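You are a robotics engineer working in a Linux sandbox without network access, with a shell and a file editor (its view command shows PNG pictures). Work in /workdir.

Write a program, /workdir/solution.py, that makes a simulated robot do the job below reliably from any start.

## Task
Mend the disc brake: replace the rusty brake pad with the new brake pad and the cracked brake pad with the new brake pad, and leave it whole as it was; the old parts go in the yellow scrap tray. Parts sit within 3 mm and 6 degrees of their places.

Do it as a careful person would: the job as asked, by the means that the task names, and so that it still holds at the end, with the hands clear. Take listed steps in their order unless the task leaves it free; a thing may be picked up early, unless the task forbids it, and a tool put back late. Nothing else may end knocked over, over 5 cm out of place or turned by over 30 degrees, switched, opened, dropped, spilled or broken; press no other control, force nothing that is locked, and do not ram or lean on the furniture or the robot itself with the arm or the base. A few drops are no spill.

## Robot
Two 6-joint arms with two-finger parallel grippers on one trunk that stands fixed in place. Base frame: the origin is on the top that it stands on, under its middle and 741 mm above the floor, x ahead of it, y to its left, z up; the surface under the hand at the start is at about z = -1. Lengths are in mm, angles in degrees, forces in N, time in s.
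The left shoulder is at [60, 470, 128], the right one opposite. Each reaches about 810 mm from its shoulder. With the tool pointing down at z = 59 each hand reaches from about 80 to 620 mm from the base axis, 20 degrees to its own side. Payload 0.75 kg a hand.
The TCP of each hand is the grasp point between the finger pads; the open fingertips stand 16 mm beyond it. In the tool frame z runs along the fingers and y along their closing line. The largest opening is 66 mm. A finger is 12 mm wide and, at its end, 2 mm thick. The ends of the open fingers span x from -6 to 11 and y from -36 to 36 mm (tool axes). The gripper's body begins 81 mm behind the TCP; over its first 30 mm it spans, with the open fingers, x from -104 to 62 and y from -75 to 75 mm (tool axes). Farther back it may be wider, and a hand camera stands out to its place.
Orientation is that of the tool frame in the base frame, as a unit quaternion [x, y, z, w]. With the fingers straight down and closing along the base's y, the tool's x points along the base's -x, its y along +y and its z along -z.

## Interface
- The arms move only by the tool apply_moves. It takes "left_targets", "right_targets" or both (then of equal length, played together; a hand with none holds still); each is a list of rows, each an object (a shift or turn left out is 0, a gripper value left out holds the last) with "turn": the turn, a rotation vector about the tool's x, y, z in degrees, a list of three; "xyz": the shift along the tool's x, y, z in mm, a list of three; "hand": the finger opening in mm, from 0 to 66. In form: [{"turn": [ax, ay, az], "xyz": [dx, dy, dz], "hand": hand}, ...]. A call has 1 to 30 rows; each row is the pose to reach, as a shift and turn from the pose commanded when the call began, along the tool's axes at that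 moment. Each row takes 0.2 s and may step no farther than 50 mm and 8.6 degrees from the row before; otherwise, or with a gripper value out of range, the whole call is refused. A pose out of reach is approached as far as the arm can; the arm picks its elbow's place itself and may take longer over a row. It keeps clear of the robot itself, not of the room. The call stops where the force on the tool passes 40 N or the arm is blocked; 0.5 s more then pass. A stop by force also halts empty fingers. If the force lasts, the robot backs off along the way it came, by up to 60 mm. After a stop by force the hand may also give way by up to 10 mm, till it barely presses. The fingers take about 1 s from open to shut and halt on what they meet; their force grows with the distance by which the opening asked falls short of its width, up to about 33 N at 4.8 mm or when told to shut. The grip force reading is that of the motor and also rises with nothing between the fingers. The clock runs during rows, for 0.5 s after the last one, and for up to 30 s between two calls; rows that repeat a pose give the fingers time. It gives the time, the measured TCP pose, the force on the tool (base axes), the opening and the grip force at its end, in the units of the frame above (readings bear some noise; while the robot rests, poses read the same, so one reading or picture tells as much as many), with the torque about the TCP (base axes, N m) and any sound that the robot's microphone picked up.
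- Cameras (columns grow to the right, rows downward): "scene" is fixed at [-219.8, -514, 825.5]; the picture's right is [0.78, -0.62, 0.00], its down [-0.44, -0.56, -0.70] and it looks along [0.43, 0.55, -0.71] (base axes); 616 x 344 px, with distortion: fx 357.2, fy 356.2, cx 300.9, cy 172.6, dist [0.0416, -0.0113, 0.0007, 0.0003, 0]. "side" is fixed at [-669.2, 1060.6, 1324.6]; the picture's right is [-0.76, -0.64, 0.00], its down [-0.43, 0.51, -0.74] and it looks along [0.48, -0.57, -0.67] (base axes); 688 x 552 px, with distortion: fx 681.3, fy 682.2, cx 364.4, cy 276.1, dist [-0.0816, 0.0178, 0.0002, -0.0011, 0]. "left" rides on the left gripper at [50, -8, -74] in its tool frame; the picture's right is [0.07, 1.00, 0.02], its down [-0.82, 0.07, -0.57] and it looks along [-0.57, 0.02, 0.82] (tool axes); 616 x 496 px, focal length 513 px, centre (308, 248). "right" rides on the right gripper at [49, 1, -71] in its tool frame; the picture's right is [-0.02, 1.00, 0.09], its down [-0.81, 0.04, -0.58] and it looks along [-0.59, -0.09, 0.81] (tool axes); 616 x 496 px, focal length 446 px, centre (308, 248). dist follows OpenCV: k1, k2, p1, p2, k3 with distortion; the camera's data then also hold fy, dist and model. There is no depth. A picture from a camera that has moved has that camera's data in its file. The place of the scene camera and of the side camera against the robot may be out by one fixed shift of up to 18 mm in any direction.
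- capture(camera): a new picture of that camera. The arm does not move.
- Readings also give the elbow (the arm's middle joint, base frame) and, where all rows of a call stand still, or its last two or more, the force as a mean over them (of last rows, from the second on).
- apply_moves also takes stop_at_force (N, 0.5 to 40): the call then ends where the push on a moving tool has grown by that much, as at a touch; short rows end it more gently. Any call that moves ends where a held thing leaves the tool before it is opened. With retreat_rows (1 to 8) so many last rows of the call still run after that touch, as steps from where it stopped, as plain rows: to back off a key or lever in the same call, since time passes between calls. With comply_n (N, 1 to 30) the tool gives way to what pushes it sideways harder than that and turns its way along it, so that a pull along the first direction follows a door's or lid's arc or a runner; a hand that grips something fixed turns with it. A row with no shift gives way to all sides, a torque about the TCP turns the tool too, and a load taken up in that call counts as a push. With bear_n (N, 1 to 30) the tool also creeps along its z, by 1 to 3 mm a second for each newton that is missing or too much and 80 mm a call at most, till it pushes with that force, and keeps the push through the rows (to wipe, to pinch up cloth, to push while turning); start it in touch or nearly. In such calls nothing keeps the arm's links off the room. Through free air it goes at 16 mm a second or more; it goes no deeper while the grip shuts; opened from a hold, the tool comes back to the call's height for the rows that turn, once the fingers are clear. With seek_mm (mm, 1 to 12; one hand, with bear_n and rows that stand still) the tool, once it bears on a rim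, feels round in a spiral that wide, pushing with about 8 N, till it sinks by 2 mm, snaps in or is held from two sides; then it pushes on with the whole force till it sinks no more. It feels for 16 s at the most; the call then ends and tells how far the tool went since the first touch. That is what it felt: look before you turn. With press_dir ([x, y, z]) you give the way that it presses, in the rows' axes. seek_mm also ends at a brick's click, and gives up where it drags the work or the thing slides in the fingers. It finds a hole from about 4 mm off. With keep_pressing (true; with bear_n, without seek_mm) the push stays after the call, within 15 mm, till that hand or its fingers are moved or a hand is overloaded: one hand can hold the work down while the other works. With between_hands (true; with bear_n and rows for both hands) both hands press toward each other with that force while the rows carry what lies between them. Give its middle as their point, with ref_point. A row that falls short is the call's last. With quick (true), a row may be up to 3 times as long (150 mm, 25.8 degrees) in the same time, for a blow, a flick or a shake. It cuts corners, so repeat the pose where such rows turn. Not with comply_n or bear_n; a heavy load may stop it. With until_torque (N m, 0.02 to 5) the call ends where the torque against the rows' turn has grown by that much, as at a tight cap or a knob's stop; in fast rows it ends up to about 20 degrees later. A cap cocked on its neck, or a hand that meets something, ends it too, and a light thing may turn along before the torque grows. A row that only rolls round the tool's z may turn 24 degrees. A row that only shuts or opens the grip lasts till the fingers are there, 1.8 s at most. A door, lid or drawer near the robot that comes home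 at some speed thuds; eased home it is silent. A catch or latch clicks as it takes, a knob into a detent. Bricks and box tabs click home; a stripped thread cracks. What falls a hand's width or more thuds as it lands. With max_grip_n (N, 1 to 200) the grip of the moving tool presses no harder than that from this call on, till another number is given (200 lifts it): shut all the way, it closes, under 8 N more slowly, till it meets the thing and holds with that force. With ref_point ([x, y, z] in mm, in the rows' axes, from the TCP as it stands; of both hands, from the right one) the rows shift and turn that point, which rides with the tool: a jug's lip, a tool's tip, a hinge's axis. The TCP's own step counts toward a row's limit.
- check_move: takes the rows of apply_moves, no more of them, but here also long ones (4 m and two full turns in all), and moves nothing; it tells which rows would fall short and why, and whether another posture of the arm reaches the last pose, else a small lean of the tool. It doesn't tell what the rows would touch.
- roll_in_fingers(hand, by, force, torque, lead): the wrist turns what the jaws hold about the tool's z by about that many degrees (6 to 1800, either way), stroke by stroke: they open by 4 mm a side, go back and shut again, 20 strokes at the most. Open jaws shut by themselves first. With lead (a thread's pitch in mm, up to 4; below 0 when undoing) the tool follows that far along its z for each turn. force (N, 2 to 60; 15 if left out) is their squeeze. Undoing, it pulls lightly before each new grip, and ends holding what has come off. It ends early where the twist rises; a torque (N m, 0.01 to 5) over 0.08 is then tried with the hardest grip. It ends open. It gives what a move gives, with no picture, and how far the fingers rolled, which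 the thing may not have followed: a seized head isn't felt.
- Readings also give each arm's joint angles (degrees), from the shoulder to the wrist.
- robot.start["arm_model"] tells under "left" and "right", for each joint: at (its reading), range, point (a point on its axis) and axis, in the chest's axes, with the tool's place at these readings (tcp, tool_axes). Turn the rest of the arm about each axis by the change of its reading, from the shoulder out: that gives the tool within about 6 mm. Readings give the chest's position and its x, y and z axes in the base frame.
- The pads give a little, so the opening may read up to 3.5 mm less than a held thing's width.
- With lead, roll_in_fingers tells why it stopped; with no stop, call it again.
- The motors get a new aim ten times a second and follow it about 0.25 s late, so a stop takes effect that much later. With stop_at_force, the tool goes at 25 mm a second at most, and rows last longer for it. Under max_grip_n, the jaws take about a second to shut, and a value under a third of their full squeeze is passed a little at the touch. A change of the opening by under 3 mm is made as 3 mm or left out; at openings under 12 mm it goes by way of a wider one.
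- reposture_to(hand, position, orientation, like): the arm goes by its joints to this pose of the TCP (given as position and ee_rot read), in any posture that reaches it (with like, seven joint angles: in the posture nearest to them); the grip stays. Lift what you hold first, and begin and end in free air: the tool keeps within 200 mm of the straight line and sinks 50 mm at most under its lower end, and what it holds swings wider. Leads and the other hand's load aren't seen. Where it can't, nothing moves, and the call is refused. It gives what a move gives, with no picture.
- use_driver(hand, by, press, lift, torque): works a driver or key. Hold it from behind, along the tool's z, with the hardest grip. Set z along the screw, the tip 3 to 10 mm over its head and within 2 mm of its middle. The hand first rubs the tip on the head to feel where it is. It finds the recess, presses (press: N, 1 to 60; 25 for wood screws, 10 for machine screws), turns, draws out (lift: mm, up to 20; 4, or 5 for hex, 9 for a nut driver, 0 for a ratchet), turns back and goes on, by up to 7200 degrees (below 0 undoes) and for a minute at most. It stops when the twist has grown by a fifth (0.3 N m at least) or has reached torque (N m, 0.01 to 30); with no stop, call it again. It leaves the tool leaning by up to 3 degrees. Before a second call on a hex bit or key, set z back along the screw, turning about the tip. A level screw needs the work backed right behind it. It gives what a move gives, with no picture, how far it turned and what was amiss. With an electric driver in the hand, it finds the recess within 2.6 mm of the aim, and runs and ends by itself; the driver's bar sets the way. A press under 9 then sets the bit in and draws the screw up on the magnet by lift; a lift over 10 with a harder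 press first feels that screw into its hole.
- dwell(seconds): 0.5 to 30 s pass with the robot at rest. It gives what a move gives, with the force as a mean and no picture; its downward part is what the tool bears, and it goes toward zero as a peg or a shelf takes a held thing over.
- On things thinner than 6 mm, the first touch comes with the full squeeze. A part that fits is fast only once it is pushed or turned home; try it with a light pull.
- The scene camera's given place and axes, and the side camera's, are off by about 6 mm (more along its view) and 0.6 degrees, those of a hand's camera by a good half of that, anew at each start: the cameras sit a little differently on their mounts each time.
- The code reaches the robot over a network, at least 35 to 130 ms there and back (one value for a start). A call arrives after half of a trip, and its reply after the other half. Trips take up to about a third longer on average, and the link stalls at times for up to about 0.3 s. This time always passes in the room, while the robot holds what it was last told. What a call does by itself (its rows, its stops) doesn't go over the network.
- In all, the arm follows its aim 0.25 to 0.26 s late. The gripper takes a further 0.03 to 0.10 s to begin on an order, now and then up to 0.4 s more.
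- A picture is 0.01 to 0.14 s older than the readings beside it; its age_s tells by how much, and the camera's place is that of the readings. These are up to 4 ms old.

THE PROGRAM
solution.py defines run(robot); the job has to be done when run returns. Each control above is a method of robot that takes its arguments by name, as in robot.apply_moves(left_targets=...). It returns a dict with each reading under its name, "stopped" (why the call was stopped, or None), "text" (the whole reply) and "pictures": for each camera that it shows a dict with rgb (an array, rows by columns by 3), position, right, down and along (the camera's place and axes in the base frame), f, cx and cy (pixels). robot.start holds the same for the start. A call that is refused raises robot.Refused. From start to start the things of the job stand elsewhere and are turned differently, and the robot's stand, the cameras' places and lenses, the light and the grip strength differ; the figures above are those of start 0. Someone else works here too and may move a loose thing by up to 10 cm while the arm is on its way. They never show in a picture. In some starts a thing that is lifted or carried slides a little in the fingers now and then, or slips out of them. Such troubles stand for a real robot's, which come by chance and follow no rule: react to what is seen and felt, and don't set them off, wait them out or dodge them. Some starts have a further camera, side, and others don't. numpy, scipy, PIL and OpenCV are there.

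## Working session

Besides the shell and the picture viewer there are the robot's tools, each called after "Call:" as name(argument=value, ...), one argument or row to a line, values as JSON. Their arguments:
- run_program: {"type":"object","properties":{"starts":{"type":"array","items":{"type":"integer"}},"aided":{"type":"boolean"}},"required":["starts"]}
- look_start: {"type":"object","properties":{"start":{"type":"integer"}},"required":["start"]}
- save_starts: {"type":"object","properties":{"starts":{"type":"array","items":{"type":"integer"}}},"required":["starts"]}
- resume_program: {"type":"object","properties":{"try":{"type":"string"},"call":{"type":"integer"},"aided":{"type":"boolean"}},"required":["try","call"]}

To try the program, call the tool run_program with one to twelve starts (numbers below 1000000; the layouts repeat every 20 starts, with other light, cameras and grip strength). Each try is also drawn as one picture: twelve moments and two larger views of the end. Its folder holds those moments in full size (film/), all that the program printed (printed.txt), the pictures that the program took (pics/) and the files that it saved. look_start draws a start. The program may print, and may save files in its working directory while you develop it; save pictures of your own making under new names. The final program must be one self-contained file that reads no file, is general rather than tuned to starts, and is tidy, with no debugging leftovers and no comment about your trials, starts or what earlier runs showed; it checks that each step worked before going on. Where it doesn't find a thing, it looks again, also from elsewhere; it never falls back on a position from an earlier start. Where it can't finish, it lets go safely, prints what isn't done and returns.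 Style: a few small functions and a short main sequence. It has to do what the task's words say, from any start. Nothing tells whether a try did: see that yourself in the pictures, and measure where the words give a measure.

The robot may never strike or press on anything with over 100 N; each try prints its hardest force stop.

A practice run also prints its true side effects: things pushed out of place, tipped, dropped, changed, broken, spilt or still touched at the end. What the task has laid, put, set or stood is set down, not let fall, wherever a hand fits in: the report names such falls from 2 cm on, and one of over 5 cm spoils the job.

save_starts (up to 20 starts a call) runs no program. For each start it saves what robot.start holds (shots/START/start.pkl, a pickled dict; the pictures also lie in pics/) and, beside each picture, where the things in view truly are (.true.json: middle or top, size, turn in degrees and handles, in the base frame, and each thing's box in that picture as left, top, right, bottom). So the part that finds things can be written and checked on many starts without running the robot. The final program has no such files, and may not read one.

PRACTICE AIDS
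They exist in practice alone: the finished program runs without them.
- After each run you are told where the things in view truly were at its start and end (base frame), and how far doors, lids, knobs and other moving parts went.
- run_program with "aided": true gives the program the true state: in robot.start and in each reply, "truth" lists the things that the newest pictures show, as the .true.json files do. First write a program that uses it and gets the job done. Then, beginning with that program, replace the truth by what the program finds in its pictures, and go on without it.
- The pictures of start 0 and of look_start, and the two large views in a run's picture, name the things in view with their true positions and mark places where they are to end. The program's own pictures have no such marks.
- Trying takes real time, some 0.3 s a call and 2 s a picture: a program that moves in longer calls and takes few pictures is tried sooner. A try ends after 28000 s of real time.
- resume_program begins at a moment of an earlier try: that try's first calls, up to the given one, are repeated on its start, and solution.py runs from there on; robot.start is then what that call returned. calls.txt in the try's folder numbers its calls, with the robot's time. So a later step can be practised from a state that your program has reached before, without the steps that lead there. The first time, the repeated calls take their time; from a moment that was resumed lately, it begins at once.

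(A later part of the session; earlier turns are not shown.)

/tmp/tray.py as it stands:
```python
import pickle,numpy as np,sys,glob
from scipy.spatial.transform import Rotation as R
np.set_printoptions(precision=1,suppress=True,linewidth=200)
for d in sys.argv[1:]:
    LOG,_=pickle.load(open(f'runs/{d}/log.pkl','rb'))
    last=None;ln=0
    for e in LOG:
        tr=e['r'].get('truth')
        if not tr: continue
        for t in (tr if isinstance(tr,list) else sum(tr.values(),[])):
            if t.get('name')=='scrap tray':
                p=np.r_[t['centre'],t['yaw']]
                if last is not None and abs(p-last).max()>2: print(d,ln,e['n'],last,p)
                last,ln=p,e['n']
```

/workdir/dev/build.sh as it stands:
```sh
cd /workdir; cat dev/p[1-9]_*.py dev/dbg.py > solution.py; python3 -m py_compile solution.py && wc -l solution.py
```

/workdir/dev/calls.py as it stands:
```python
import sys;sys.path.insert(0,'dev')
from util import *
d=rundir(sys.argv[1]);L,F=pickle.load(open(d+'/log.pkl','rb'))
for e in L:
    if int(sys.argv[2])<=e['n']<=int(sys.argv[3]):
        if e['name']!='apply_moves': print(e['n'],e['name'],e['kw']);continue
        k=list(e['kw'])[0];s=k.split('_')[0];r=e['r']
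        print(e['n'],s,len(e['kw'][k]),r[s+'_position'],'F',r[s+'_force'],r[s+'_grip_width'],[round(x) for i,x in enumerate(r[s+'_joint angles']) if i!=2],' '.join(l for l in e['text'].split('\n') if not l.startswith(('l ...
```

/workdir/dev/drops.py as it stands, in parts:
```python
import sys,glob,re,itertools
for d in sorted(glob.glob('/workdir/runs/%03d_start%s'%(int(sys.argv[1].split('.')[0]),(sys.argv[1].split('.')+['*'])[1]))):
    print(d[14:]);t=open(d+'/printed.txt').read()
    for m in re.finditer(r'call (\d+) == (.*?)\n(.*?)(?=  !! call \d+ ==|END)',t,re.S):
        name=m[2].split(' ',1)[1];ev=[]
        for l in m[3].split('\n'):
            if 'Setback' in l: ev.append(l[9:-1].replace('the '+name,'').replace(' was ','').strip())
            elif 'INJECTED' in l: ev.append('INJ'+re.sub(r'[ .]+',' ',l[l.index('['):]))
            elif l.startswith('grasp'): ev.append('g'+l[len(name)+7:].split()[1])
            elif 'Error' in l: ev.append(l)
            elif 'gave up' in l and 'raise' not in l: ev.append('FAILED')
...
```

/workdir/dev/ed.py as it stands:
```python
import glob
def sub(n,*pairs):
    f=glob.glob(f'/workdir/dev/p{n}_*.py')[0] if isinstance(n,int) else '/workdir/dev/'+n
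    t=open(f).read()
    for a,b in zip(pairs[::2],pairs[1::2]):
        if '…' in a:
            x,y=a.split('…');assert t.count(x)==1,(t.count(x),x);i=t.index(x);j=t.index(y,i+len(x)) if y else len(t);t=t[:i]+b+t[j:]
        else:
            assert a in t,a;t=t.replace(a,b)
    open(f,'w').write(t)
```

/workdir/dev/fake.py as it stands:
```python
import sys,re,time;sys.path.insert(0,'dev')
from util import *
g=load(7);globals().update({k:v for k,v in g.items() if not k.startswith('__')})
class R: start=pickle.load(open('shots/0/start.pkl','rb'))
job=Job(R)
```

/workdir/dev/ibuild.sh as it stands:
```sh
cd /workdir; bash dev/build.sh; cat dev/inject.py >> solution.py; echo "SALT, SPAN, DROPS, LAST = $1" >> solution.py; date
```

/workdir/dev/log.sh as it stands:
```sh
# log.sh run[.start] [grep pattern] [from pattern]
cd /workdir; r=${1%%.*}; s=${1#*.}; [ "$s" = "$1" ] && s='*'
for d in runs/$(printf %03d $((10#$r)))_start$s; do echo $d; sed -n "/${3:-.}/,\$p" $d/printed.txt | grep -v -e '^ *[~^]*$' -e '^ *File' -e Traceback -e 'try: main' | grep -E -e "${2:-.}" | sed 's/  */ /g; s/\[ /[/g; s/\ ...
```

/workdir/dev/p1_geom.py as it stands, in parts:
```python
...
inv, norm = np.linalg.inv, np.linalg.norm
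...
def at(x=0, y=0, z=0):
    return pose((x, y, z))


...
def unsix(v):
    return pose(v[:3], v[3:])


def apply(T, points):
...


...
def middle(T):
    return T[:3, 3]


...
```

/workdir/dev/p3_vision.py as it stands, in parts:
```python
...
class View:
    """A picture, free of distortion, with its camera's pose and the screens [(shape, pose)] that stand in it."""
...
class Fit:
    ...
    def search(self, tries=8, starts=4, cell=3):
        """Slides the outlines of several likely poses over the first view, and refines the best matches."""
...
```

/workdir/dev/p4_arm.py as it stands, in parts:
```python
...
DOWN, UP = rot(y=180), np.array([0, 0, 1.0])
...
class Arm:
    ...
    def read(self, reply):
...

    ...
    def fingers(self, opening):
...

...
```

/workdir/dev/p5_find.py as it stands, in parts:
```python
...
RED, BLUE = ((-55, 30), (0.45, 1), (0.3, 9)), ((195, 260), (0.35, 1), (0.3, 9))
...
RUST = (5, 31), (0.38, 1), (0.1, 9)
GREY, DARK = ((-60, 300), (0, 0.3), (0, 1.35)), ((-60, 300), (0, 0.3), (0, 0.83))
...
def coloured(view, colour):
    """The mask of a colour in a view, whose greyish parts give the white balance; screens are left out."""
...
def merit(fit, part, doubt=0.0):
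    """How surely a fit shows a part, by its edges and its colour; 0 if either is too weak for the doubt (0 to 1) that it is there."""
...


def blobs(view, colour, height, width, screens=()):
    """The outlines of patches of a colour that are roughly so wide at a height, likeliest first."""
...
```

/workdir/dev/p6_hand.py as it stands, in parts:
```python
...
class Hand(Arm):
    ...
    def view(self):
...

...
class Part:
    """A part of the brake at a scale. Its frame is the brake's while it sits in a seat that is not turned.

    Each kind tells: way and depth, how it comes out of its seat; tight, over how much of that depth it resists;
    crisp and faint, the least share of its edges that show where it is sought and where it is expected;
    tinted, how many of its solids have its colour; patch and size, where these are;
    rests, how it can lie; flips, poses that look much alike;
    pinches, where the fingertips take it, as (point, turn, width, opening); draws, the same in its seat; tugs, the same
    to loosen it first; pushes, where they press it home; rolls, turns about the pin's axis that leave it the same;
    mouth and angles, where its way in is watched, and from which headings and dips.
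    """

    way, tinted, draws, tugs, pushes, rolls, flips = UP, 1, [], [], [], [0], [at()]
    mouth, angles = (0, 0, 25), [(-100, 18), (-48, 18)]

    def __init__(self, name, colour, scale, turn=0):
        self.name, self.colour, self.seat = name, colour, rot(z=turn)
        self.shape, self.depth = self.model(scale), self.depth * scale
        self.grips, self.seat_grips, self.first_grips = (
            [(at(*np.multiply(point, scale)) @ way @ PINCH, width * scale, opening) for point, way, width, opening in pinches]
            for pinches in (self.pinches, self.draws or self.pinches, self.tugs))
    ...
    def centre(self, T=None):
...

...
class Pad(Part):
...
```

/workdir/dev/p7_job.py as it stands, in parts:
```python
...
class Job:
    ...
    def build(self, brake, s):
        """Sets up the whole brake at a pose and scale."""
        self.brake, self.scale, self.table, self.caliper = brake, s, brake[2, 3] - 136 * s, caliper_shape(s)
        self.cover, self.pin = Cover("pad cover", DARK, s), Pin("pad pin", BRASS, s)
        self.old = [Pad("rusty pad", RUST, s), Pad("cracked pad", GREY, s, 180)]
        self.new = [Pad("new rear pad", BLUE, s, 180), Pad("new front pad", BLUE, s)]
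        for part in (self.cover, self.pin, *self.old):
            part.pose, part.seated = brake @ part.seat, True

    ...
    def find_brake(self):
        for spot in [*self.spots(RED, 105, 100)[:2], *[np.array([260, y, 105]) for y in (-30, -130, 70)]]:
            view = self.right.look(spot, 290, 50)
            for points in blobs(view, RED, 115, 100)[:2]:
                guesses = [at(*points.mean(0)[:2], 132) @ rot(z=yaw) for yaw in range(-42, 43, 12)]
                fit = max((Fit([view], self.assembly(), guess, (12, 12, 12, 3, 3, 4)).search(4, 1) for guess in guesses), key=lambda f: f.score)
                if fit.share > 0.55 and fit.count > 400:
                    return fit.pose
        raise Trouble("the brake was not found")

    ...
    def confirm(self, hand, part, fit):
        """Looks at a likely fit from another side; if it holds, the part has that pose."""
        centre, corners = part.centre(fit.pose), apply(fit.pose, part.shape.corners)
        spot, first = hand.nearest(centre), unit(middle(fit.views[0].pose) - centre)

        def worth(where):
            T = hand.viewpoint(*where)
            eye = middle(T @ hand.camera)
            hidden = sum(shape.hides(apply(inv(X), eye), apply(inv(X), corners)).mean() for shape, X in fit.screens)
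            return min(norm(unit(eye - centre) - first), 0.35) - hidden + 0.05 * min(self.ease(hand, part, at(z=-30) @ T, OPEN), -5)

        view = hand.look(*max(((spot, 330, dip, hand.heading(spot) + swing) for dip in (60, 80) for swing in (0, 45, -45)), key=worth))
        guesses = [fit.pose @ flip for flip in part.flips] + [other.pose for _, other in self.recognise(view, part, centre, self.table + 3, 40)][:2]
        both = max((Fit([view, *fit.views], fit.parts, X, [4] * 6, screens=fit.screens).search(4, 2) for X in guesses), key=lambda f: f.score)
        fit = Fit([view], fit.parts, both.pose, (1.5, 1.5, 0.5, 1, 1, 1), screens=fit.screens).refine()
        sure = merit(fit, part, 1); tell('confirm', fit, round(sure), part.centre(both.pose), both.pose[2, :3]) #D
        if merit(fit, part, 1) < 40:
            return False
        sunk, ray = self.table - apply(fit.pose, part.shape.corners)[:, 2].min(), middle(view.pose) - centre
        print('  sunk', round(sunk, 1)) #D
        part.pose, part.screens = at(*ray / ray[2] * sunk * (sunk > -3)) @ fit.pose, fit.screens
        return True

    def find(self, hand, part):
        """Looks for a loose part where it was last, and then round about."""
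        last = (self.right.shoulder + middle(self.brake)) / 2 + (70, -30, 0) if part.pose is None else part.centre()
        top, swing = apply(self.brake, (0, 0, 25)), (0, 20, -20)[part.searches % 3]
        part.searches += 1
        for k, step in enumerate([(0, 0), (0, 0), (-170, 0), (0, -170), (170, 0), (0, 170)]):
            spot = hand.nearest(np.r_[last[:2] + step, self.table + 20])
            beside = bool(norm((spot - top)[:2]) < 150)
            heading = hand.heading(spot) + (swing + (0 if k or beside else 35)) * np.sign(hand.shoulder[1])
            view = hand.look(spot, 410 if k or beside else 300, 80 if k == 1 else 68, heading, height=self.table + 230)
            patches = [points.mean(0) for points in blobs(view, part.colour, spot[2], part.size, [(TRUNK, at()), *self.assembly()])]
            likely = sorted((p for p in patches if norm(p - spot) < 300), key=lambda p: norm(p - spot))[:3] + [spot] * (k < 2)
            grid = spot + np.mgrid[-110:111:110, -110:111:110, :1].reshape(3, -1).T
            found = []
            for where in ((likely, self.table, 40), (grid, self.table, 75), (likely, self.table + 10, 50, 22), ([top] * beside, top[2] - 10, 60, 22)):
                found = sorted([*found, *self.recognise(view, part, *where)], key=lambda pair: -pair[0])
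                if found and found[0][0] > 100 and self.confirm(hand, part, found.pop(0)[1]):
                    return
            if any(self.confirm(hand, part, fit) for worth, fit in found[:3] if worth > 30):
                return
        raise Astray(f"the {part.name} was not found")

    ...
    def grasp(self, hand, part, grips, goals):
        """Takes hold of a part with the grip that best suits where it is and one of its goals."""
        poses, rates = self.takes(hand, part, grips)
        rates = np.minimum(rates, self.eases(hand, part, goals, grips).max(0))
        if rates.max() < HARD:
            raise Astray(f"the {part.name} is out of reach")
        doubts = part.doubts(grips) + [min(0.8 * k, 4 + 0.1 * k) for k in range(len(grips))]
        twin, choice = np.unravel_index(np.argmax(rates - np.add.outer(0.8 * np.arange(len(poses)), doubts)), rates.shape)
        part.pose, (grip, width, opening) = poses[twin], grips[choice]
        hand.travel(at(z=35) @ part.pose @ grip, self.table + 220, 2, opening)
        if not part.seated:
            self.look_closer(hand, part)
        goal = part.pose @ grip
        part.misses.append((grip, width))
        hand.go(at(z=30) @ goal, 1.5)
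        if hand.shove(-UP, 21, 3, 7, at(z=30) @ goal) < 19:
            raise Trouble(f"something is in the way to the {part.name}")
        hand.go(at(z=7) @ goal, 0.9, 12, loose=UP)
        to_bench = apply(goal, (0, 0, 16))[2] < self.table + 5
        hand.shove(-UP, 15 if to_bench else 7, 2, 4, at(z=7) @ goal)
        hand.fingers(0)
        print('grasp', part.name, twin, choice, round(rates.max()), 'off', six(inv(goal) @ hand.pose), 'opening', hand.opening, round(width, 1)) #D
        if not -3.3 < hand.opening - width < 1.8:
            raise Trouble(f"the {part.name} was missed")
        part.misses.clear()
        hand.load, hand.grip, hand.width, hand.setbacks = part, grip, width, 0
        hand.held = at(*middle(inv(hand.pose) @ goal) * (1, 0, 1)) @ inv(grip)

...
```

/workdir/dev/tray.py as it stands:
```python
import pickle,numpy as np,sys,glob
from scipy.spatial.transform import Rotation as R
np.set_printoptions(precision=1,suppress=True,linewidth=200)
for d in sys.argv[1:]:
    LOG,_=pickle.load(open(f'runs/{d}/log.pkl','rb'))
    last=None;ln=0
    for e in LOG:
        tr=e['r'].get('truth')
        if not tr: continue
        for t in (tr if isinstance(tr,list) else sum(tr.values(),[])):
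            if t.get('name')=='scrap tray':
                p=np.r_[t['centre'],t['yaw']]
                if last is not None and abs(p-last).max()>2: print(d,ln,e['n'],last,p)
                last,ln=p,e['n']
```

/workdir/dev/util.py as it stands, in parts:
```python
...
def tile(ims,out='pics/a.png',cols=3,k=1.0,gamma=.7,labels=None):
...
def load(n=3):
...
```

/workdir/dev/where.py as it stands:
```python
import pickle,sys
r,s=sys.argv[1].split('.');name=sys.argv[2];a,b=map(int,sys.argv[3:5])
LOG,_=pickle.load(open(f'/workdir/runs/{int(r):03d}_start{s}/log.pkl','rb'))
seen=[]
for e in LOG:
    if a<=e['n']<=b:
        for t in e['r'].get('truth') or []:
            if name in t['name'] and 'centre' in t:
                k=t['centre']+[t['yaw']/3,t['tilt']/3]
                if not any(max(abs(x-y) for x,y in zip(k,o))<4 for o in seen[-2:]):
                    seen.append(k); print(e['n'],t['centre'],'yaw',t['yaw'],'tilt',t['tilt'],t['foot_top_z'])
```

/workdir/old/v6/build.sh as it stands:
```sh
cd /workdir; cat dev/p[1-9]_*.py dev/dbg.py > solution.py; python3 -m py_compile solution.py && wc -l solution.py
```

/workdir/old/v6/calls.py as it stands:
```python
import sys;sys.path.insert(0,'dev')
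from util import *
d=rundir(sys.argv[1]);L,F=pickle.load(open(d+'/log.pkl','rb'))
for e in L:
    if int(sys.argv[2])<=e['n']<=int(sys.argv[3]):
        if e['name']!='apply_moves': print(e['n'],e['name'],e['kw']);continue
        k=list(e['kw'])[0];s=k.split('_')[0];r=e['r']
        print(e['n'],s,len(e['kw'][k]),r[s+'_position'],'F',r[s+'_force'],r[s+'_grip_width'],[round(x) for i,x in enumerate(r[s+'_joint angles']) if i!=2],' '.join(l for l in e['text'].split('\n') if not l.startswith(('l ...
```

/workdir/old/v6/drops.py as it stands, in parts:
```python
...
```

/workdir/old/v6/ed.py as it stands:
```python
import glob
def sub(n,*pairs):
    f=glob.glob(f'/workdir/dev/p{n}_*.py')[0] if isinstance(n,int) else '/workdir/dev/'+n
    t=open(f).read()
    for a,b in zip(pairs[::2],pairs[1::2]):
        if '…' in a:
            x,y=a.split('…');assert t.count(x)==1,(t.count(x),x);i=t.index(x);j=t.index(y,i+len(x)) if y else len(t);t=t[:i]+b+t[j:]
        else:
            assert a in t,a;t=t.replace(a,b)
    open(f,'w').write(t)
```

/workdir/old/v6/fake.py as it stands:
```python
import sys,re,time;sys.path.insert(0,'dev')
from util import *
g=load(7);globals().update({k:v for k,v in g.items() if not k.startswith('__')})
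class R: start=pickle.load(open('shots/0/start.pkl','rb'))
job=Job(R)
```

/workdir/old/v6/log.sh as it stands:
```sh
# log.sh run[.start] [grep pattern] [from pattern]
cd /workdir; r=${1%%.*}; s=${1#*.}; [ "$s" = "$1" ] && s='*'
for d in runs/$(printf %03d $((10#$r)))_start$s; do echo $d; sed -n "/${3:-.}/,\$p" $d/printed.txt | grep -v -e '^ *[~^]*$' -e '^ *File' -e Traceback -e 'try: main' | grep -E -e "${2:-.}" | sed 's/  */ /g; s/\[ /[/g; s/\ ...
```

```bash
cd /workdir && cat > /tmp/con.py <<'E'
import glob,pickle,re,numpy as np
rows=[]
for d in sorted(glob.glob('runs/0*_start*')):
    if int(d[5:8])<27 or int(d[5:8])==31: continue
    try: L,F=pickle.load(open(d+'/log.pkl','rb'))
    except: continue
    t=open(d+'/printed.txt').read().split('\n')
    truth={e['n']:e['r'].get('truth') for e in L}
    both=[];name=None
    for l in t:
        m=re.search(r'recognise.* (pad cover|pad pin|new \w+ pad|rusty pad|cracked pad)',l)
        if m: name=m.group(1)
        m=re.match(r'(\d+) confirm \[.*?\] share ([\d.]+) (\d+) *(fill ([\d.]+) (\d+) \[(.*?)\])?',l)
        if not m: continue
        if not m.group(4): both.append(float(m.group(2))); continue
        n=int(m.group(1));key={'pad cover':'cover','pad pin':'pin','rusty pad':'rusty','cracked pad':'cracked'}.get(name,'new')
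        p=np.array(m.group(7).split(),float)
        tr=[x for k in range(n-3,n+1) for x in truth.get(k) or [] if key in x['name']]
        e=min([np.linalg.norm(p-x['centre']) for x in tr],default=999)
        rows.append((key,e<16,max(both,default=0),float(m.group(2)),float(m.group(5)),int(m.group(6)),d[5:],n));both=[]
for key in ('cover','pin','new','rusty','cracked'):
    T=sorted((r for r in rows if r[0]==key and r[1] and r[5]),key=lambda r:r[5]);Fa=sorted((r for r in rows if r[0]==key and not r[1] and r[5]>39),key=lambda r:-r[5])
    print(key,len(T),'true lowest',[r[2:6] for r in T[:7]],'both',sorted(r[2] for r in T)[:8],'zero',sum(r[0]==key and r[1] and not r[5] for r in rows));print('   ',len(Fa),'false highest',[r[2:6] for r in Fa[:14]])
E
python3 /tmp/con.py
```

```text
cover 56 true lowest [(0.79, 0.92, 1.0, 179), (0, 0.94, 0.99, 181), (0.88, 0.89, 0.99, 212), (0.91, 0.93, 1.0, 214), (0.92, 0.91, 0.99, 217), (0, 0.91, 1.0, 218), (0, 0.92, 0.99, 218)] both [0, 0, 0, 0, 0, 0, 0, 0] zero 0
    1 false highest [(0.57, 0.82, 0.46, 57)]
pin 56 true lowest [(0.57, 0.55, 0.8, 55), (0.66, 0.62, 0.83, 70), (0.65, 0.65, 0.82, 79), (0.66, 0.64, 0.86, 85), (0.55, 0.66, 0.81, 89), (0, 0.65, 0.87, 90), (0, 0.67, 0.86, 92)] both [0, 0, 0, 0, 0, 0, 0, 0] zero 0
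    0 false highest []
new 153 true lowest [(0.86, 0.72, 0.59, 76), (0.76, 0.73, 0.68, 79), (0.82, 0.76, 0.67, 83), (0, 0.63, 0.92, 87), (0, 0.77, 0.66, 92), (0.79, 0.76, 0.72, 101), (0.81, 0.81, 0.68, 107)] both [0, 0, 0, 0, 0, 0, 0, 0] zero 7
    0 false highest []
rusty 48 true lowest [(0.67, 0.62, 0.87, 86), (0.68, 0.71, 0.72, 112), (0.75, 0.74, 0.68, 112), (0.72, 0.65, 0.89, 121), (0.82, 0.74, 0.62, 123), (0.74, 0.74, 0.7, 124), (0, 0.76, 0.64, 125)] both [0, 0, 0, 0, 0, 0, 0.67, 0.68] zero 3
    0 false highest []
cracked 66 true lowest [(0.69, 0.61, 0.96, 78), (0, 0.65, 0.99, 95), (0, 0.67, 0.96, 115), (0.74, 0.7, 0.89, 119), (0.77, 0.7, 0.93, 123), (0.66, 0.7, 0.9, 123), (0.67, 0.71, 0.94, 123)] both [0, 0, 0, 0, 0, 0, 0, 0] zero 0
    18 false highest [(0, 0.84, 0.95, 209), (0.6, 0.71, 0.93, 190), (0, 0.59, 0.94, 122), (0.39, 0.78, 0.92, 113), (0.71, 0.89, 0.79, 108), (0, 0.83, 0.8, 106), (0, 0.68, 0.88, 93), (0, 0.66, 0.97, 89), (0, 0.59, 0.81, 86), (0.44, 0.67, 0.86, 85), (0, 0.58, 0.95, 79), (0, 0.71, 0.56, 79), (0.72, 0.67, 0.8, 64), (0.39, 0.63, 0.74, 62)]
```

```bash
cd /workdir && bash dev/log.sh 33.74 'grasp|Setback|at call|close |shove|==|!! c' 'INJ' | awk '/== install new front/{exit} 1' | cut -c1-150; python3 - <<'E'
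import pickle,re
L,_=pickle.load(open('/workdir/runs/033_start74/log.pkl','rb'))
t=open('/workdir/runs/033_start74/printed.txt').read()
for k in [int(x) for x in re.findall(r'left the fingers.\n  at call (\d+)',t)][1:5]:
    print(k,[(e['n'],e['r'][s+'_grip_width'],round(e['r'][s+'_position'][2])) for e in L if k-6<e['n']<=k for s in ('left','right') if s+'_targets' in e['kw']])
E
```

```text
runs/033_start74
 !! call 263 INJECTED cracked pad [215 1 228.]
 !! call 266 stopped in row 10 (left hand): the held thing left the tool; the commanded pose is now the thud 
Setback: the cracked pad left the fingers.
 at call 266
 close 0.0 0.9417040358744395 [253 352.2 35]
0.0/7.0 0.0/14.6 1.2/22.0 0.0/2.2 2.0/7.1 
grasp cracked pad 0 11 5 off [0.2 0.6 -0 -0.1 -0.1 0.3] opening 51.3 51.9
 !! call 299 stopped in row 4 (left hand): the held thing left the tool; the commanded pose is now the 
Setback: the cracked pad left the fingers.
 at call 299
 close 72.73048856401246 0.9482576557550159 [258.7 348.4 32.8]
0.0/6.0 0.5/14.1 0.2/20.9 0.0/3.1 0.8/7.9 
grasp cracked pad 0 7 5 off [0.1 0.4 1.8 -0.3 0.5 0.4] opening 19.8 20.6
0.0/0.5 2.0/0.5 2.0/0.5 
 !! call 354 == install new rear pad
 close 134.42437332665568 0.9597388465723613 [203 -271.2 44.9]
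0.0/8.5 0.0/16.8 3.0/23.7 0.0/6.0 2.0/7.2 
grasp new rear pad 0 1 5 off [-0.5 0.1 0.9 0 -0.1 0.3] opening 3.5 4.3
 !! call 378 INJECTED new rear pad [198 -274 167.]
Setback: the new rear pad left the fingers.
 at call 379
 close 0.0 0.6947280490068684 [100.7 -160.3 1.9]
0.0/8.2 0.0/17.0 3.0/24.0 0.0/5.4 0.0/10.6 0.0/10.6 2.0/10.6 2.0/10.7 
grasp new rear pad 0 11 5 off [-0.3 -1.4 3.1 0.1 0.6 -0.1] opening 51.3 51.9
 !! call 416 stopped in row 16 (right hand): the held thing left the tool; the commanded pose is now th thud 
Setback: the new rear pad left the fingers.
 at call 416
 close 108.16565397219351 0.9209502722757466 [342.1 -345.3 -2.2]
0.0/7.2 0.9/14.0 1.2/21.2 0.0/2.5 0.7/3.8 2.0/3.9 2.0/3.9 
grasp new rear pad 0 7 5 off [2 1 -3.2 -0 0.1 -0.1] opening 19.6 20.6
 !! call 446 stopped in row 10 (right hand): the held thing left the tool; the commanded pose is now th thud 
Setback: the new rear pad left the fingers.
 at call 446
 close 102.07901534672291 0.911237298266587 [457.4 -523.7 -1.9]
0.0/7.6 0.0/14.2 0.5/21.4 0.0/6.2 0.0/9.1 1.1/9.3 2.0/9.3 2.0/9.3 
grasp new rear pad 0 12 5 off [-0.3 0.1 1.7 -0.1 -0.1 -0] opening 51.3 51.9
0.0/5.0 0.0/10.2 0.0/14.2 1.3/14.5 2.0/14.8 2.0/14.9 
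 close 143.72692916318215 0.9358765028944633 [354.4 -324.9 -2]
0.0/5.9 1.8/13.4 1.2/19.8 3.0/21.4 0.0/2.7 1.7/2.9 2.0/2.9 2.0/2.8 
grasp new rear pad 0 8 5 off [-5 1.9 -2.6 -0.3 -0.9 -0.5] opening 19.6 20.6
0.0/0.0 0.2/4.6 0.0/8.3 1.6/11.4 0.0/16.1 0.3/20.6 0.6/25.4 0.7/31.1 0.3/35.7 0.5/37.2 2.7/37.4 5.7/37.5 8.0/37.6 8.0/37.5 
299 [(294, 66.0, 48), (295, 66.0, 45), (296, 66.0, 40), (297, 66.0, 40), (298, 51.3, 40), (299, 0.0, 70)]
379 [(374, 26.0, 86), (375, 3.5, 86), (376, 3.5, 116), (377, 19.3, 164), (378, 0.0, 164), (379, 0.0, 164)]
416 [(411, 66.0, 7), (412, 66.0, 7), (413, 65.8, 8), (414, 51.3, 8), (415, 51.3, 39), (416, 41.4, 77)]
446 [(441, 39.8, 2), (442, 39.8, 2), (443, 40.0, 3), (444, 19.6, 3), (445, 19.6, 33), (446, 0.0, 275)]
```

```bash
cd /workdir/dev && cat > /tmp/e.py <<'E'
from ed import sub
sub(7,'''Pad("rusty pad", RUST, s), Pad("cracked pad", GREY, s, 180)''','''OldPad("rusty pad", RUST, s), OldPad("cracked pad", GREY, s, 180)''',
'''        if merit(fit, part, 1) < 40:
            return False
        sunk, ray = self.table - apply(fit.pose, part.shape.corners)[:, 2].min(), middle(view.pose) - centre
''','''        sunk, ray = self.table - apply(fit.pose, part.shape.corners)[:, 2].min(), middle(view.pose) - centre
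        rests = -35 < sunk < 16 or norm(part.centre(fit.pose) - middle(self.brake)) < 90
        print('  both', round(both.share, 2)) #D
        if merit(fit, part, 1) < part.least or both.share < part.faint or not rests:
            return False
''',
'[(0, 0), (0, 0), (-170, 0), (0, -170), (170, 0), (0, 170)]','[(0, 0), (0, 0), (-100, 200), (-100, -200), (120, 200), (120, -200), (-220, 0), (220, 0)]',
'if worth > 30):','if worth > 0.75 * part.least):')
sub(6,'''    way, tinted, draws, tugs, pushes, rolls, flips = UP, 1, [], [], [], [0], [at()]''','''    way, least, tinted, draws, tugs, pushes, rolls, flips = UP, 40, 1, [], [], [], [0], [at()]''',
'''    tinted, how many''','''    least, the merit that a find needs; tinted, how many''')
t=open('p6_hand.py').read().rstrip()+'''


class OldPad(Pad):
    rests, least = Pad.rests[1:], 70


'''
open('p6_hand.py','w').write(t)
E
PYTHONPATH=. python3 /tmp/e.py; cd ..; bash dev/ibuild.sh "4, (5,450), ('park','scrap','install'), 'none'"
```

```text
1339 solution.py
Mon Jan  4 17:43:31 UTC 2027
```

Call:
run_program(
  starts=[80,81,82,83,84,85],
  aided=true,
)

```text
start 80: the program ran to its end; ended at 2267 s after 889 calls; force stops 0; side effects: brake old1 was dropped, not set down; picture: runs/034_start80/film.png
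truly, at the start (base frame, mm): new brake pad middle [168.0, -274.0, 54.0], turned -79.0 degrees; new brake pad middle [224.0, -263.0, 54.0], turned -79.0 degrees; pad pin middle [157.0, -11.0, 144.0], turned -79.0 degrees; pad cover middle [167.0, -9.0, 151.0], turned -79.0 degrees; rusty brake pad middle [155.0, -11.0, 142.0], turned -79.0 degrees; cracked brake pad middle [180.0, -7.0, 142.0], turned 101.0 degrees; yellow scrap tray top [112.0, 254.0, 3.0], turned -76.0 degrees; leaflet middle [378.0, 395.0, 126.0], turned -80.0 degrees; brake cleaner can middle [506.0, 663.0, 108.0], turned -51.0 degrees; hydraulic fluid bottle middle [611.0, -87.0, 103.0], turned -53.0 degrees; scrap tray middle [112.0, 254.0, 16.0], turned -76.0 degrees
truly, at the end (base frame, mm): new brake pad middle [168.0, -274.0, 54.0], turned -80.0 degrees; new brake pad middle [228.0, -270.0, 58.0], turned -79.0 degrees; pad pin middle [385.0, -354.0, 4.0], turned -60.0 degrees; pad cover middle [447.0, -458.0, 15.0], turned 61.0 degrees; rusty brake pad middle [140.0, 281.0, 10.0], turned -170.0 degrees; cracked brake pad middle [109.0, 292.0, 30.0], turned -179.0 degrees; yellow scrap tray top [109.0, 256.0, 3.0], turned -78.0 degrees; scrap tray middle [109.0, 256.0, 16.0], turned -78.0 degrees; leaflet middle [426.0, 411.0, 126.0], turned -77.0 degrees

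start 81: the program ran to its end; ended at 13 s after 9 calls; force stops 0; side effects: none; picture: runs/034_start81/film.png
truly, at the start (base frame, mm): new brake pad middle [237.0, -290.0, 46.0], turned -80.0 degrees; new brake pad middle [268.0, -265.0, 46.0], turned -85.0 degrees; pad pin middle [227.0, -28.0, 133.0], turned -80.0 degrees; pad cover middle [237.0, -26.0, 140.0], turned -80.0 degrees; rusty brake pad middle [225.0, -28.0, 131.0], turned -80.0 degrees; cracked brake pad middle [249.0, -24.0, 131.0], turned 100.0 degrees; yellow scrap tray top [187.0, 246.0, -3.0], turned -79.0 degrees; brake cleaner can middle [475.0, 614.0, 99.0], turned -56.0 degrees; leaflet middle [437.0, 257.0, 135.0], turned -76.0 degrees; scrap tray middle [187.0, 246.0, 11.0], turned -79.0 degrees; hydraulic fluid bottle middle [637.0, -55.0, 98.0], turned -91.0 degrees
truly, at the end (base frame, mm): new brake pad middle [237.0, -290.0, 46.0], turned -80.0 degrees; new brake pad middle [268.0, -265.0, 46.0], turned -85.0 degrees; pad pin middle [227.0, -28.0, 133.0], turned -80.0 degrees; pad cover middle [237.0, -26.0, 140.0], turned -80.0 degrees; rusty brake pad middle [225.0, -28.0, 131.0], turned -80.0 degrees; cracked brake pad middle [249.0, -24.0, 131.0], turned 100.0 degrees; yellow scrap tray top [187.0, 246.0, -3.0], turned -79.0 degrees; leaflet middle [437.0, 257.0, 135.0], turned -76.0 degrees; scrap tray middle [187.0, 246.0, 11.0], turned -79.0 degrees

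start 82: the program ran to its end; ended at 1835 s after 756 calls; force stops 0; side effects: brake old1 was dropped, not set down; picture: runs/034_start82/film.png
truly, at the start (base frame, mm): new brake pad middle [118.0, -339.0, 47.0], turned -105.0 degrees; new brake pad middle [172.0, -353.0, 47.0], turned -105.0 degrees; pad pin middle [221.0, -97.0, 135.0], turned -105.0 degrees; pad cover middle [231.0, -100.0, 142.0], turned -105.0 degrees; rusty brake pad middle [220.0, -97.0, 133.0], turned -105.0 degrees; cracked brake pad middle [243.0, -103.0, 133.0], turned 75.0 degrees; yellow scrap tray top [270.0, 185.0, -2.0], turned -110.0 degrees; hydraulic fluid bottle middle [628.0, -245.0, 94.0], turned -39.0 degrees; scrap tray middle [270.0, 185.0, 10.0], turned -110.0 degrees; leaflet middle [600.0, 133.0, 133.0], turned -103.0 degrees
truly, at the end (base frame, mm): new brake pad middle [118.0, -339.0, 47.0], turned -105.0 degrees; new brake pad middle [172.0, -353.0, 47.0], turned -105.0 degrees; pad pin middle [375.0, -490.0, -1.0], turned -91.0 degrees; pad cover middle [423.0, -404.0, 10.0], turned -180.0 degrees; rusty brake pad middle [305.0, 186.0, 4.0], turned -18.0 degrees; cracked brake pad middle [289.0, 269.0, 36.0], turned -100.0 degrees; yellow scrap tray top [271.0, 188.0, -2.0], turned -110.0 degrees; scrap tray middle [271.0, 188.0, 10.0], turned -110.0 degrees

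start 83: the program ran to its end; ended at 938 s after 555 calls; force stops 0; side effects: brake old0 was dropped, not set down; picture: runs/034_start83/film.png
truly, at the start (base frame, mm): new brake pad middle [281.0, -236.0, 46.0], turned -86.0 degrees; new brake pad middle [339.0, -232.0, 46.0], turned -86.0 degrees; pad pin middle [302.0, 26.0, 138.0], turned -86.0 degrees; pad cover middle [312.0, 27.0, 145.0], turned -86.0 degrees; rusty brake pad middle [300.0, 26.0, 135.0], turned -86.0 degrees; cracked brake pad middle [325.0, 28.0, 135.0], turned 94.0 degrees; yellow scrap tray top [292.0, 294.0, -5.0], turned -94.0 degrees; scrap tray middle [292.0, 294.0, 9.0], turned -94.0 degrees
truly, at the end (base frame, mm): new brake pad middle [281.0, -236.0, 46.0], turned -86.0 degrees; new brake pad middle [339.0, -233.0, 46.0], turned -86.0 degrees; pad pin middle [453.0, -335.0, -4.0], turned 32.0 degrees; pad cover middle [395.0, -431.0, 7.0], turned 179.0 degrees; rusty brake pad middle [294.0, -125.0, 9.0], turned -33.0 degrees; cracked brake pad middle [324.0, 29.0, 135.0], turned 94.0 degrees; yellow scrap tray top [292.0, 294.0, -5.0], turned -94.0 degrees; scrap tray middle [292.0, 294.0, 9.0], turned -94.0 degrees; leaflet middle [545.0, 385.0, 115.0], turned -78.0 degrees

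start 84: the program ran to its end; ended at 1941 s after 1327 calls; force stops 0; side effects: none; picture: runs/034_start84/film.png
truly, at the start (base frame, mm): new brake pad middle [167.0, -241.0, 46.0], turned -103.0 degrees; new brake pad middle [249.0, -254.0, 46.0], turned -111.0 degrees; pad pin middle [263.0, 4.0, 138.0], turned -103.0 degrees; pad cover middle [274.0, 1.0, 145.0], turned -103.0 degrees; rusty brake pad middle [261.0, 4.0, 135.0], turned -103.0 degrees; cracked brake pad middle [286.0, -2.0, 135.0], turned 77.0 degrees; yellow scrap tray top [339.0, 255.0, -5.0], turned -114.0 degrees; scrap tray middle [339.0, 255.0, 8.0], turned -114.0 degrees; leaflet middle [572.0, 208.0, 121.0], turned -99.0 degrees; hydraulic fluid bottle middle [639.0, -171.0, 100.0], turned -108.0 degrees
truly, at the end (base frame, mm): new brake pad middle [262.0, 4.0, 135.0], turned -103.0 degrees; new brake pad middle [286.0, -1.0, 135.0], turned 76.0 degrees; pad pin middle [264.0, 4.0, 138.0], turned -103.0 degrees; pad cover middle [274.0, 1.0, 145.0], turned -104.0 degrees; rusty brake pad middle [355.0, 275.0, 2.0], turned 149.0 degrees; cracked brake pad middle [301.0, 301.0, 2.0], turned 144.0 degrees; yellow scrap tray top [338.0, 288.0, -5.0], turned -125.0 degrees; scrap tray middle [338.0, 288.0, 8.0], turned -125.0 degrees; leaflet middle [572.0, 208.0, 121.0], turned -99.0 degrees

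start 85: the program ran to its end; ended at 2005 s after 674 calls; force stops 0; side effects: brake old0 was dropped, not set down; picture: runs/034_start85/film.png
truly, at the start (base frame, mm): new brake pad middle [176.0, -358.0, 52.0], turned -99.0 degrees; new brake pad middle [233.0, -368.0, 52.0], turned -99.0 degrees; pad pin middle [255.0, -108.0, 144.0], turned -99.0 degrees; pad cover middle [265.0, -109.0, 151.0], turned -99.0 degrees; rusty brake pad middle [253.0, -107.0, 141.0], turned -99.0 degrees; cracked brake pad middle [278.0, -111.0, 141.0], turned 81.0 degrees; yellow scrap tray top [294.0, 150.0, 1.0], turned -103.0 degrees; scrap tray middle [294.0, 150.0, 14.0], turned -103.0 degrees
truly, at the end (base frame, mm): new brake pad middle [176.0, -358.0, 52.0], turned -99.0 degrees; new brake pad middle [233.0, -368.0, 52.0], turned -99.0 degrees; pad pin middle [341.0, -523.0, 2.0], turned 180.0 degrees; pad cover middle [396.0, -416.0, 13.0], turned -61.0 degrees; rusty brake pad middle [195.0, 195.0, 45.0], turned -91.0 degrees; cracked brake pad middle [278.0, -111.0, 141.0], turned 81.0 degrees; yellow scrap tray top [299.0, 148.0, 1.0], turned -104.0 degrees; scrap tray middle [299.0, 148.0, 14.0], turned -104.0 degrees
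```

```bash
cd /workdir && bash dev/build.sh; python3 dev/drops.py 34 | grep -v -E ': g[0-9](\*2)?$|: g[0-9]+(\*2)?\|INJ\[[^]]*\]\|lost\|g[0-9]+$' | sed 's/is out of reach/OOR/g; s/not found/NF/g'; head -30 runs/034_start81/printed.txt | cut -c1-200
```

```text
1339 solution.py
034_start80
   29 park pad cover : g0|INJ[179 -52 266 ]|lost|g23|g20|lost|g7|g3
   336 scrap rusty pad : g1|INJ[153 25 324 ]|lost|g18|is not in the tray|g6
   511 scrap cracked pad : g0|INJ[194 50 320 ]|lost|NF*8|OOR|the right arm does not reach*2|FAILED
034_start81
034_start82
   220 scrap rusty pad : g1|INJ[223 111 351 ]|lost|NF*2|OOR|g6|g1
   465 scrap cracked pad : g2|INJ[243 32 325 ]|lost|NF*3|OOR|the left arm does not reach*7|FAILED
034_start83
   128 park pad pin : g1|g0|INJ[ 356 -218 199 ]|lost|g0
   267 scrap rusty pad : g1|INJ[307 84 326 ]|lost|g19|missed|has moved*2|OOR|g0|missed|OOR*6|FAILED
034_start84
   29 park pad cover : g0|INJ[ 341 -294 251 ]|lost|g20|g4
   154 park pad pin : g0*2|INJ[159 19 203 ]|lost|g1|lost|g1
   522 install new rear pad : g7|INJ[ 165 -241 284 ]|lost|g1|lost|g11|g7|is not seen in the hand*2|g7|has turned in the fingers*2|g1
   817 install new front pad : g10|INJ[ 17 -247 172 ]|lost|g10|g6
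   1103 install pad cover : g0|INJ[ 363 -348 289 ]|lost|g7|g3|g0
034_start85
   29 park pad cover : g0|INJ[ 405 -417 273 ]|lost|g7|lost|g7|g3
   353 scrap rusty pad : g3|INJ[224 211 344 ]|lost|NF*11|FAILED
  !! beyond range [63.7 60.4 11.2  0.  93.4 -0.1]
Stopped: the right arm does not reach. Not done: park the pad cover, park the pad pin, scrap the rusty pad, scrap the cracked pad, install the new rear pad, install the new front pad, install the pad 
END calls 9 time 13.2 cpu 1
                                                                                                                                                                                                        
```

```bash
cd /workdir && python3 dev/calls.py 34.81 1 9 | cut -c1-160; ls runs/034_start81/pics; cat > /tmp/t.py <<'E'
exec(open('dev/fake.py').read())
import json
ims=[]
for f in sorted(glob.glob('runs/034_start81/pics/*_s*.png'))[-2:]:
    p=json.load(open(f[:-4]+'.json'));p['rgb']=cv2.imread(f)[...,::-1]
    v=View(p);print(f,[b.mean(0).round() for b in blobs(v,RED,105,100)])
    im=v.rgb.copy();im[coloured(v,RED)>0]=(0,255,0);ims+=[cv2.resize(v.rgb,(616,400)),cv2.resize(im,(616,400))]
tile(ims,cols=2)
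E
python3 /tmp/t.py
```

```text
1 left 8 [221.6, 278.5, 325.0] F [-1.6, 2.0, -3.5] 65.9 [50, -24, 95, -1, 99, 0] 
2 capture {'camera': 'scene'}
3 capture {'camera': 'side'}
4 left 5 [222.6, 278.8, 325.2] F [1.3, 0.8, 0.4] 65.9 [51, -24, 95, -2, 99, 0] 
5 left 5 [218.1, 283.7, 372.9] F [-0.4, 1.6, -4.4] 65.9 [51, -21, 83, -2, 109, 1] 
6 left 2 [218.8, 281.5, 329.9] F [1.9, -2.7, 2.8] 65.9 [51, -25, 95, -1, 100, 0] 
7 right 5 [296.9, -191.9, 303.7] F [-0.1, -0.9, -1.3] 65.9 [50, 4, 70, 0, 107, 49] 
8 right 5 [297.4, -191.5, 351.0] F [-3.8, -4.7, -5.5] 65.9 [50, 8, 55, 0, 118, 49] 
9 right 8 [217.9, -280.6, 331.1] F [1.8, 2.2, 3.2] 65.9 [50, -25, 95, 0, 99, 0] 
000_left.json
000_left.png
000_right.json
000_right.png
000_scene.json
000_scene.png
000_side.json
000_side.png
002_scene.json
002_scene.png
003_side.json
003_side.png
runs/034_start81/pics/002_scene.png [array([588., 601., 105.]), array([217., -18., 105.])]
runs/034_start81/pics/003_side.png [array([216., -30., 105.]), array([589., 556., 105.]), array([577., 303., 105.])]
```

View /workdir/pics/a.png

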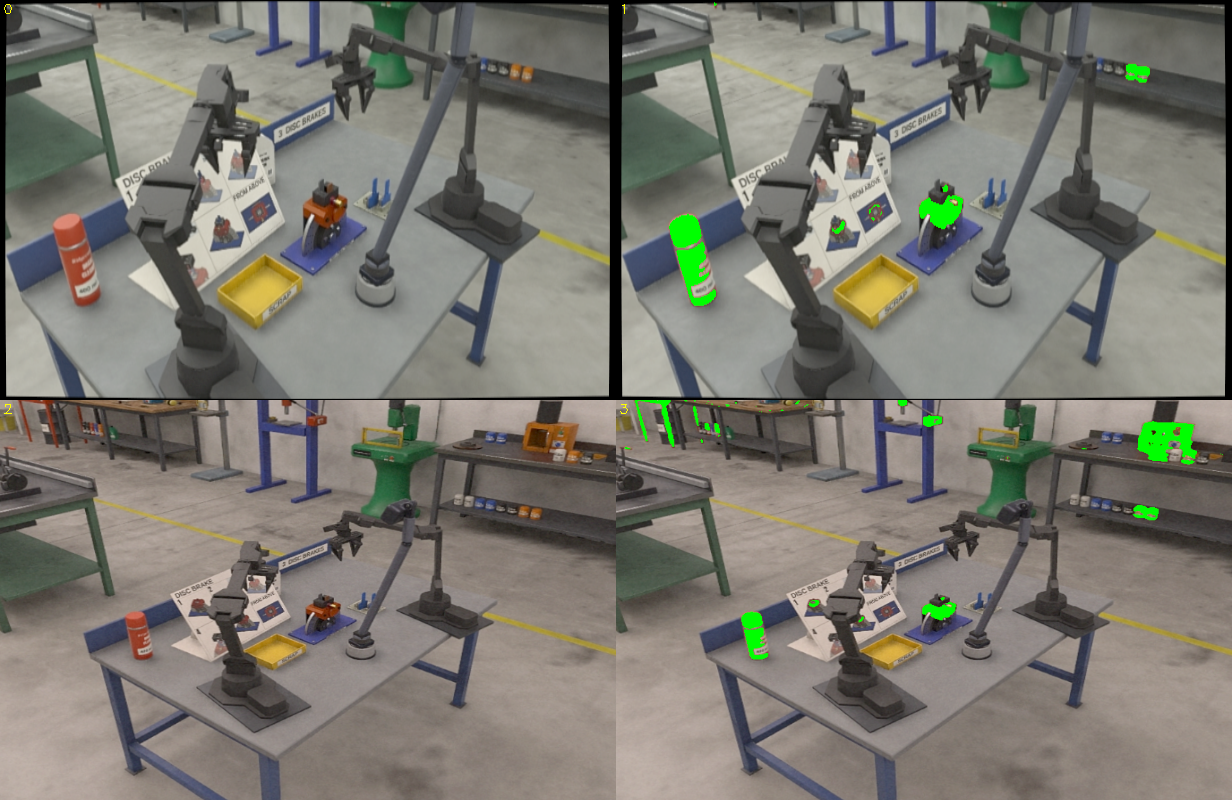

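```bash
cd /workdir && cat > dev/cases.py <<'E'
exec(open('dev/fake.py').read())
import json
cases=[]
for d in sorted(glob.glob('runs/0*_start*')):
    if int(d[5:8])<24 or int(d[5:8])==31: continue
    try: L,F=pickle.load(open(d+'/log.pkl','rb'))
    except: continue
    m=re.search(r'^brake \[(.*?)\] s ([\d.]+)',open(d+'/printed.txt').read(),re.M)
    if not m: continue
    brake,s=unsix(np.array(m.group(1).split(),float)),float(m.group(2));table=brake[2,3]-136*s
    caps=[e for e in L if e['name']=='capture']
    files=dict(zip([e['n'] for e in caps],sorted((f for f in glob.glob(d+'/pics/*.png') if '/000_' not in f),key=lambda f:int(f.split('/')[-1].split('_')[0]))))
    def raw(n):
        p=json.load(open(files[n][:-4]+'.json'));T=at(*p['position']);T[:3,:3]=Rotation.from_matrix(np.c_[p['right'],p['down'],p['along']]).as_matrix();return T,p
    cams={f['n']:f['cam'] for f in F if f['n']};count={}
    for e in caps:
        side=e['kw']['camera'];n=e['n']
        if side not in('left','right') or n not in files: continue
        T,p=raw(n)
        if T[2,3]<table+340 or T[2,2]>-0.85: continue
        k=min((k for k in cams if side in files[k]),key=lambda k:abs(k-n));cam=T@inv(raw(k)[0])@cams[k]
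        for t in e['r'].get('truth') or []:
            if 'brake pad' not in t['name']: continue
            c=np.array(t['centre']);P=apply(inv(cam),c);px=P[:2]/P[2]*p['f']+(308,248)
            if abs(t['tilt']-90)<10 or t['tilt']<8 or c[2]>table+160 or not(130<px[0]<490 and 60<px[1]<250): continue
            key=(t['name'],*np.round(c/8))
            count[key]=count.get(key,0)+1
            if count[key]<=3: cases.append(dict(file=files[n],cam=cam,brake=brake,s=s,t=t,tag=d[5:8]+'.'+d[14:]+':'+str(n)))
pickle.dump(cases,open('/tmp/cases.pkl','wb'));print(len(cases))
print([(c['tag'],c['t']['name'][:3],c['t']['tilt'],c['t']['centre'][2]) for c in cases][::2])
E
python3 dev/cases.py
```

```text
8
[('024.22:524', 'cra', 61, 139.0), ('024.22:561', 'cra', 61, 139.0), ('032.76:347', 'cra', 122, 136.0), ('033.79:660', 'cra', 60, 24.0)]
```

```bash
cd /workdir && python3 dev/where.py 34.80 cracked 535 900 | tail -2; python3 dev/where.py 34.82 cracked 490 900 | tail -2; python3 dev/where.py 34.85 rusty 380 900 | tail -2; python3 dev/where.py 34.83 rusty 300 900 | tail -4; python3 dev/where.py 34.80 leaflet 0 900; python3 dev/where.py 34.80 'new brake' 0 900 | uniq -f1 | head -5;  python3 dev/tray.py 034_start84; for s in 80 82 85; do grep -A1 INJ runs/034_start$s/printed.txt | grep INJ | tail -1; done
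```

```text
552 [179.0, -8.0, 219.0] yaw 101.0 tilt 0 [172.0, 267.0]
553 [109.0, 292.0, 30.0] yaw -179.0 tilt 90 [3.0, 58.0]
500 [246.0, -105.0, 199.0] yaw 75.0 tilt 1 [153.0, 245.0]
501 [289.0, 269.0, 36.0] yaw -100.0 tilt 72 [-3.0, 75.0]
393 [193.0, 205.0, 48.0] yaw -89.0 tilt 4 [-1.0, 98.0]
394 [195.0, 195.0, 45.0] yaw -91.0 tilt 0 [-3.0, 92.0]
468 [297.0, -32.0, 133.0] yaw 0.0 tilt 107 [111.0, 154.0]
472 [294.0, -38.0, 126.0] yaw -8.0 tilt 127 [87.0, 164.0]
473 [296.0, -116.0, 29.0] yaw -17.0 tilt 120 [-6.0, 64.0]
474 [294.0, -125.0, 9.0] yaw -33.0 tilt 90 [2.0, 16.0]
1 [378.0, 395.0, 126.0] yaw -80.0 tilt 0 [-1.0, 253.0]
467 [415.0, 409.0, 126.0] yaw -76.0 tilt 0 [-1.0, 253.0]
474 [421.0, 410.0, 126.0] yaw -77.0 tilt 0 [-1.0, 253.0]
480 [426.0, 411.0, 126.0] yaw -77.0 tilt 0 [-1.0, 253.0]
1 [168.0, -274.0, 54.0] yaw -79.0 tilt 0 [7.0, 101.0]
1 [224.0, -263.0, 54.0] yaw -79.0 tilt 0 [7.0, 101.0]
375 [228.0, -270.0, 58.0] yaw -79.0 tilt 11 [6.0, 110.0]
376 [168.0, -274.0, 54.0] yaw -80.0 tilt 0 [7.0, 101.0]
034_start84 459 460 [ 339.  255.    8. -114.] [ 338.  289.    8. -125.]
  !! call 554 INJECTED cracked pad [194.  50. 320.]
  !! call 502 INJECTED cracked pad [243.  32. 325.]
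  !! call 394 INJECTED rusty pad [224. 211. 344.]
```

```bash
cd /workdir && bash dev/log.sh 34.80 'grasp|Setback|at call|close |==|!!|tray|confirm.*fill [01]... [1-9]' 'scrap rusty' | awk '/== scrap cr/{exit} 1' | cut -c1-150; python3 dev/calls.py 34.80 463 468;python3 dev/calls.py 34.80 474 474;  python3 dev/calls.py 34.84 457 461;  bash dev/log.sh 34.84 'grasp|Setback|at call' 'scrap cr' | head -5
```

```text
runs/034_start80
 !! call 336 == scrap rusty pad
tray [114.9 253.8] [142.6 177.9] 14
grasp rusty pad 0 1 5 off [1.1 1.2 1.6 0.1 0.5 0] opening 3.5 4.4
 !! call 375 thud 
 !! call 376 INJECTED rusty pad [153 25 324.]
Setback: the rusty pad left the fingers.
 at call 377
393 confirm [-0 0 0.3 -0.5 -0.2 0] share 0.81 428 fill 0.95 160 [113.6 -223.1 9.4] [-1 0.2 0]
 close 115.91866204553583 0.9805231832923482 [113 -221.6 11.9]
grasp rusty pad 0 18 -8 off [-4.4 4.6 -4.8 -0.7 -0.4 0.2] opening 52.9 53.4
tray [114.9 254.5] [141.4 177.6] 13
 !! beyond range [-54.7 -37 164.1 -17.7 31.3 31.6]
 !! call 446 thud 
tray [114.9 254.6] [142.9 177.9] 14
454 confirm [0.1 -0.5 -0.5 -0.2 -0.4 0] share 0.68 532 fill 0.97 132 [276.7 253 6.9] [-1 -0 -0.]
Setback: the rusty pad is not in the tray.
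 at call 454
465 confirm [0 -0 -0 0.2 0.4 0.1] share 0.84 467 fill 0.97 185 [276.5 252.5 5.9] [-1 -0 -0.]
 close 89.50137682293156 0.9591847665979271 [277.7 253.9 7.5]
grasp rusty pad 0 6 5 off [-0.2 0.5 0.4 -0.2 0 -0.3] opening 20.2 21.1
tray [115 254.5] [142.7 178.2] 14
tray [123.7 253.8] [142.5 178.2] 17
511 confirm [-0 -0.1 -0.1 1.1 0.2 -0.7] share 0.59 494 fill 0.89 85 [146.9 280.7 9.9] [-1 0 -0.]
463 capture {'camera': 'left'}
464 left 12 [320.1, 347.1, 218.6] F [-2.1, 1.0, -1.1] 65.9 [21, -13, 106, 6, 87, -90] 
465 capture {'camera': 'left'}
466 left 20 [288.4, 296.3, 161.4] F [0.8, -0.3, 0.9] 39.7 [20, -12, 119, 26, 77, -6] 
467 left 20 [290.7, 294.5, 62.1] F [0.4, 0.4, 2.3] 39.7 [14, -1, 134, 44, 58, 59] 
468 left 1 [290.5, 294.3, 58.3] F [0.5, -1.1, 2.9] 39.7 [13, -1, 135, 45, 57, 61] 
474 left 2 [290.7, 296.1, 30.5] F [1.1, 0.0, 3.5] 39.7 [13, 4, 137, 48, 53, 56] 
457 left 2 [290.2, -5.9, 230.2] F [-3.1, 5.2, -3.5] 3.6 [59, 21, 64, 15, 76, -42] 
458 left 1 [290.3, -6.1, 229.5] F [-1.3, 0.9, -0.5] 3.6 [59, 21, 64, 15, 75, -42] 
459 left 4 [292.0, -6.1, 255.7] F [-3.3, 6.5, -4.0] 3.6 [59, 22, 57, 14, 82, -40] 
460 left 8 [291.5, 135.2, 326.6] F [2.5, -3.3, 3.1] 19.6 [54, 4, 67, 4, 97, -34] heard: thud
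461 left 5 [292.1, 135.0, 327.2] F [3.7, -4.9, 3.8] 0.0 [53, 4, 67, 4, 96, -34] 
runs/034_start84
grasp cracked pad 0 0 5 off [1 -0.1 -0.1 -0.1 0.7 0.5] opening 3.6 4.5
Setback: the cracked pad left the fingers.
 at call 462
grasp cracked pad 0 8 5 off [-1.1 -2.4 0.5 0.5 -0.1 0.7] opening 20.5 21.3
```

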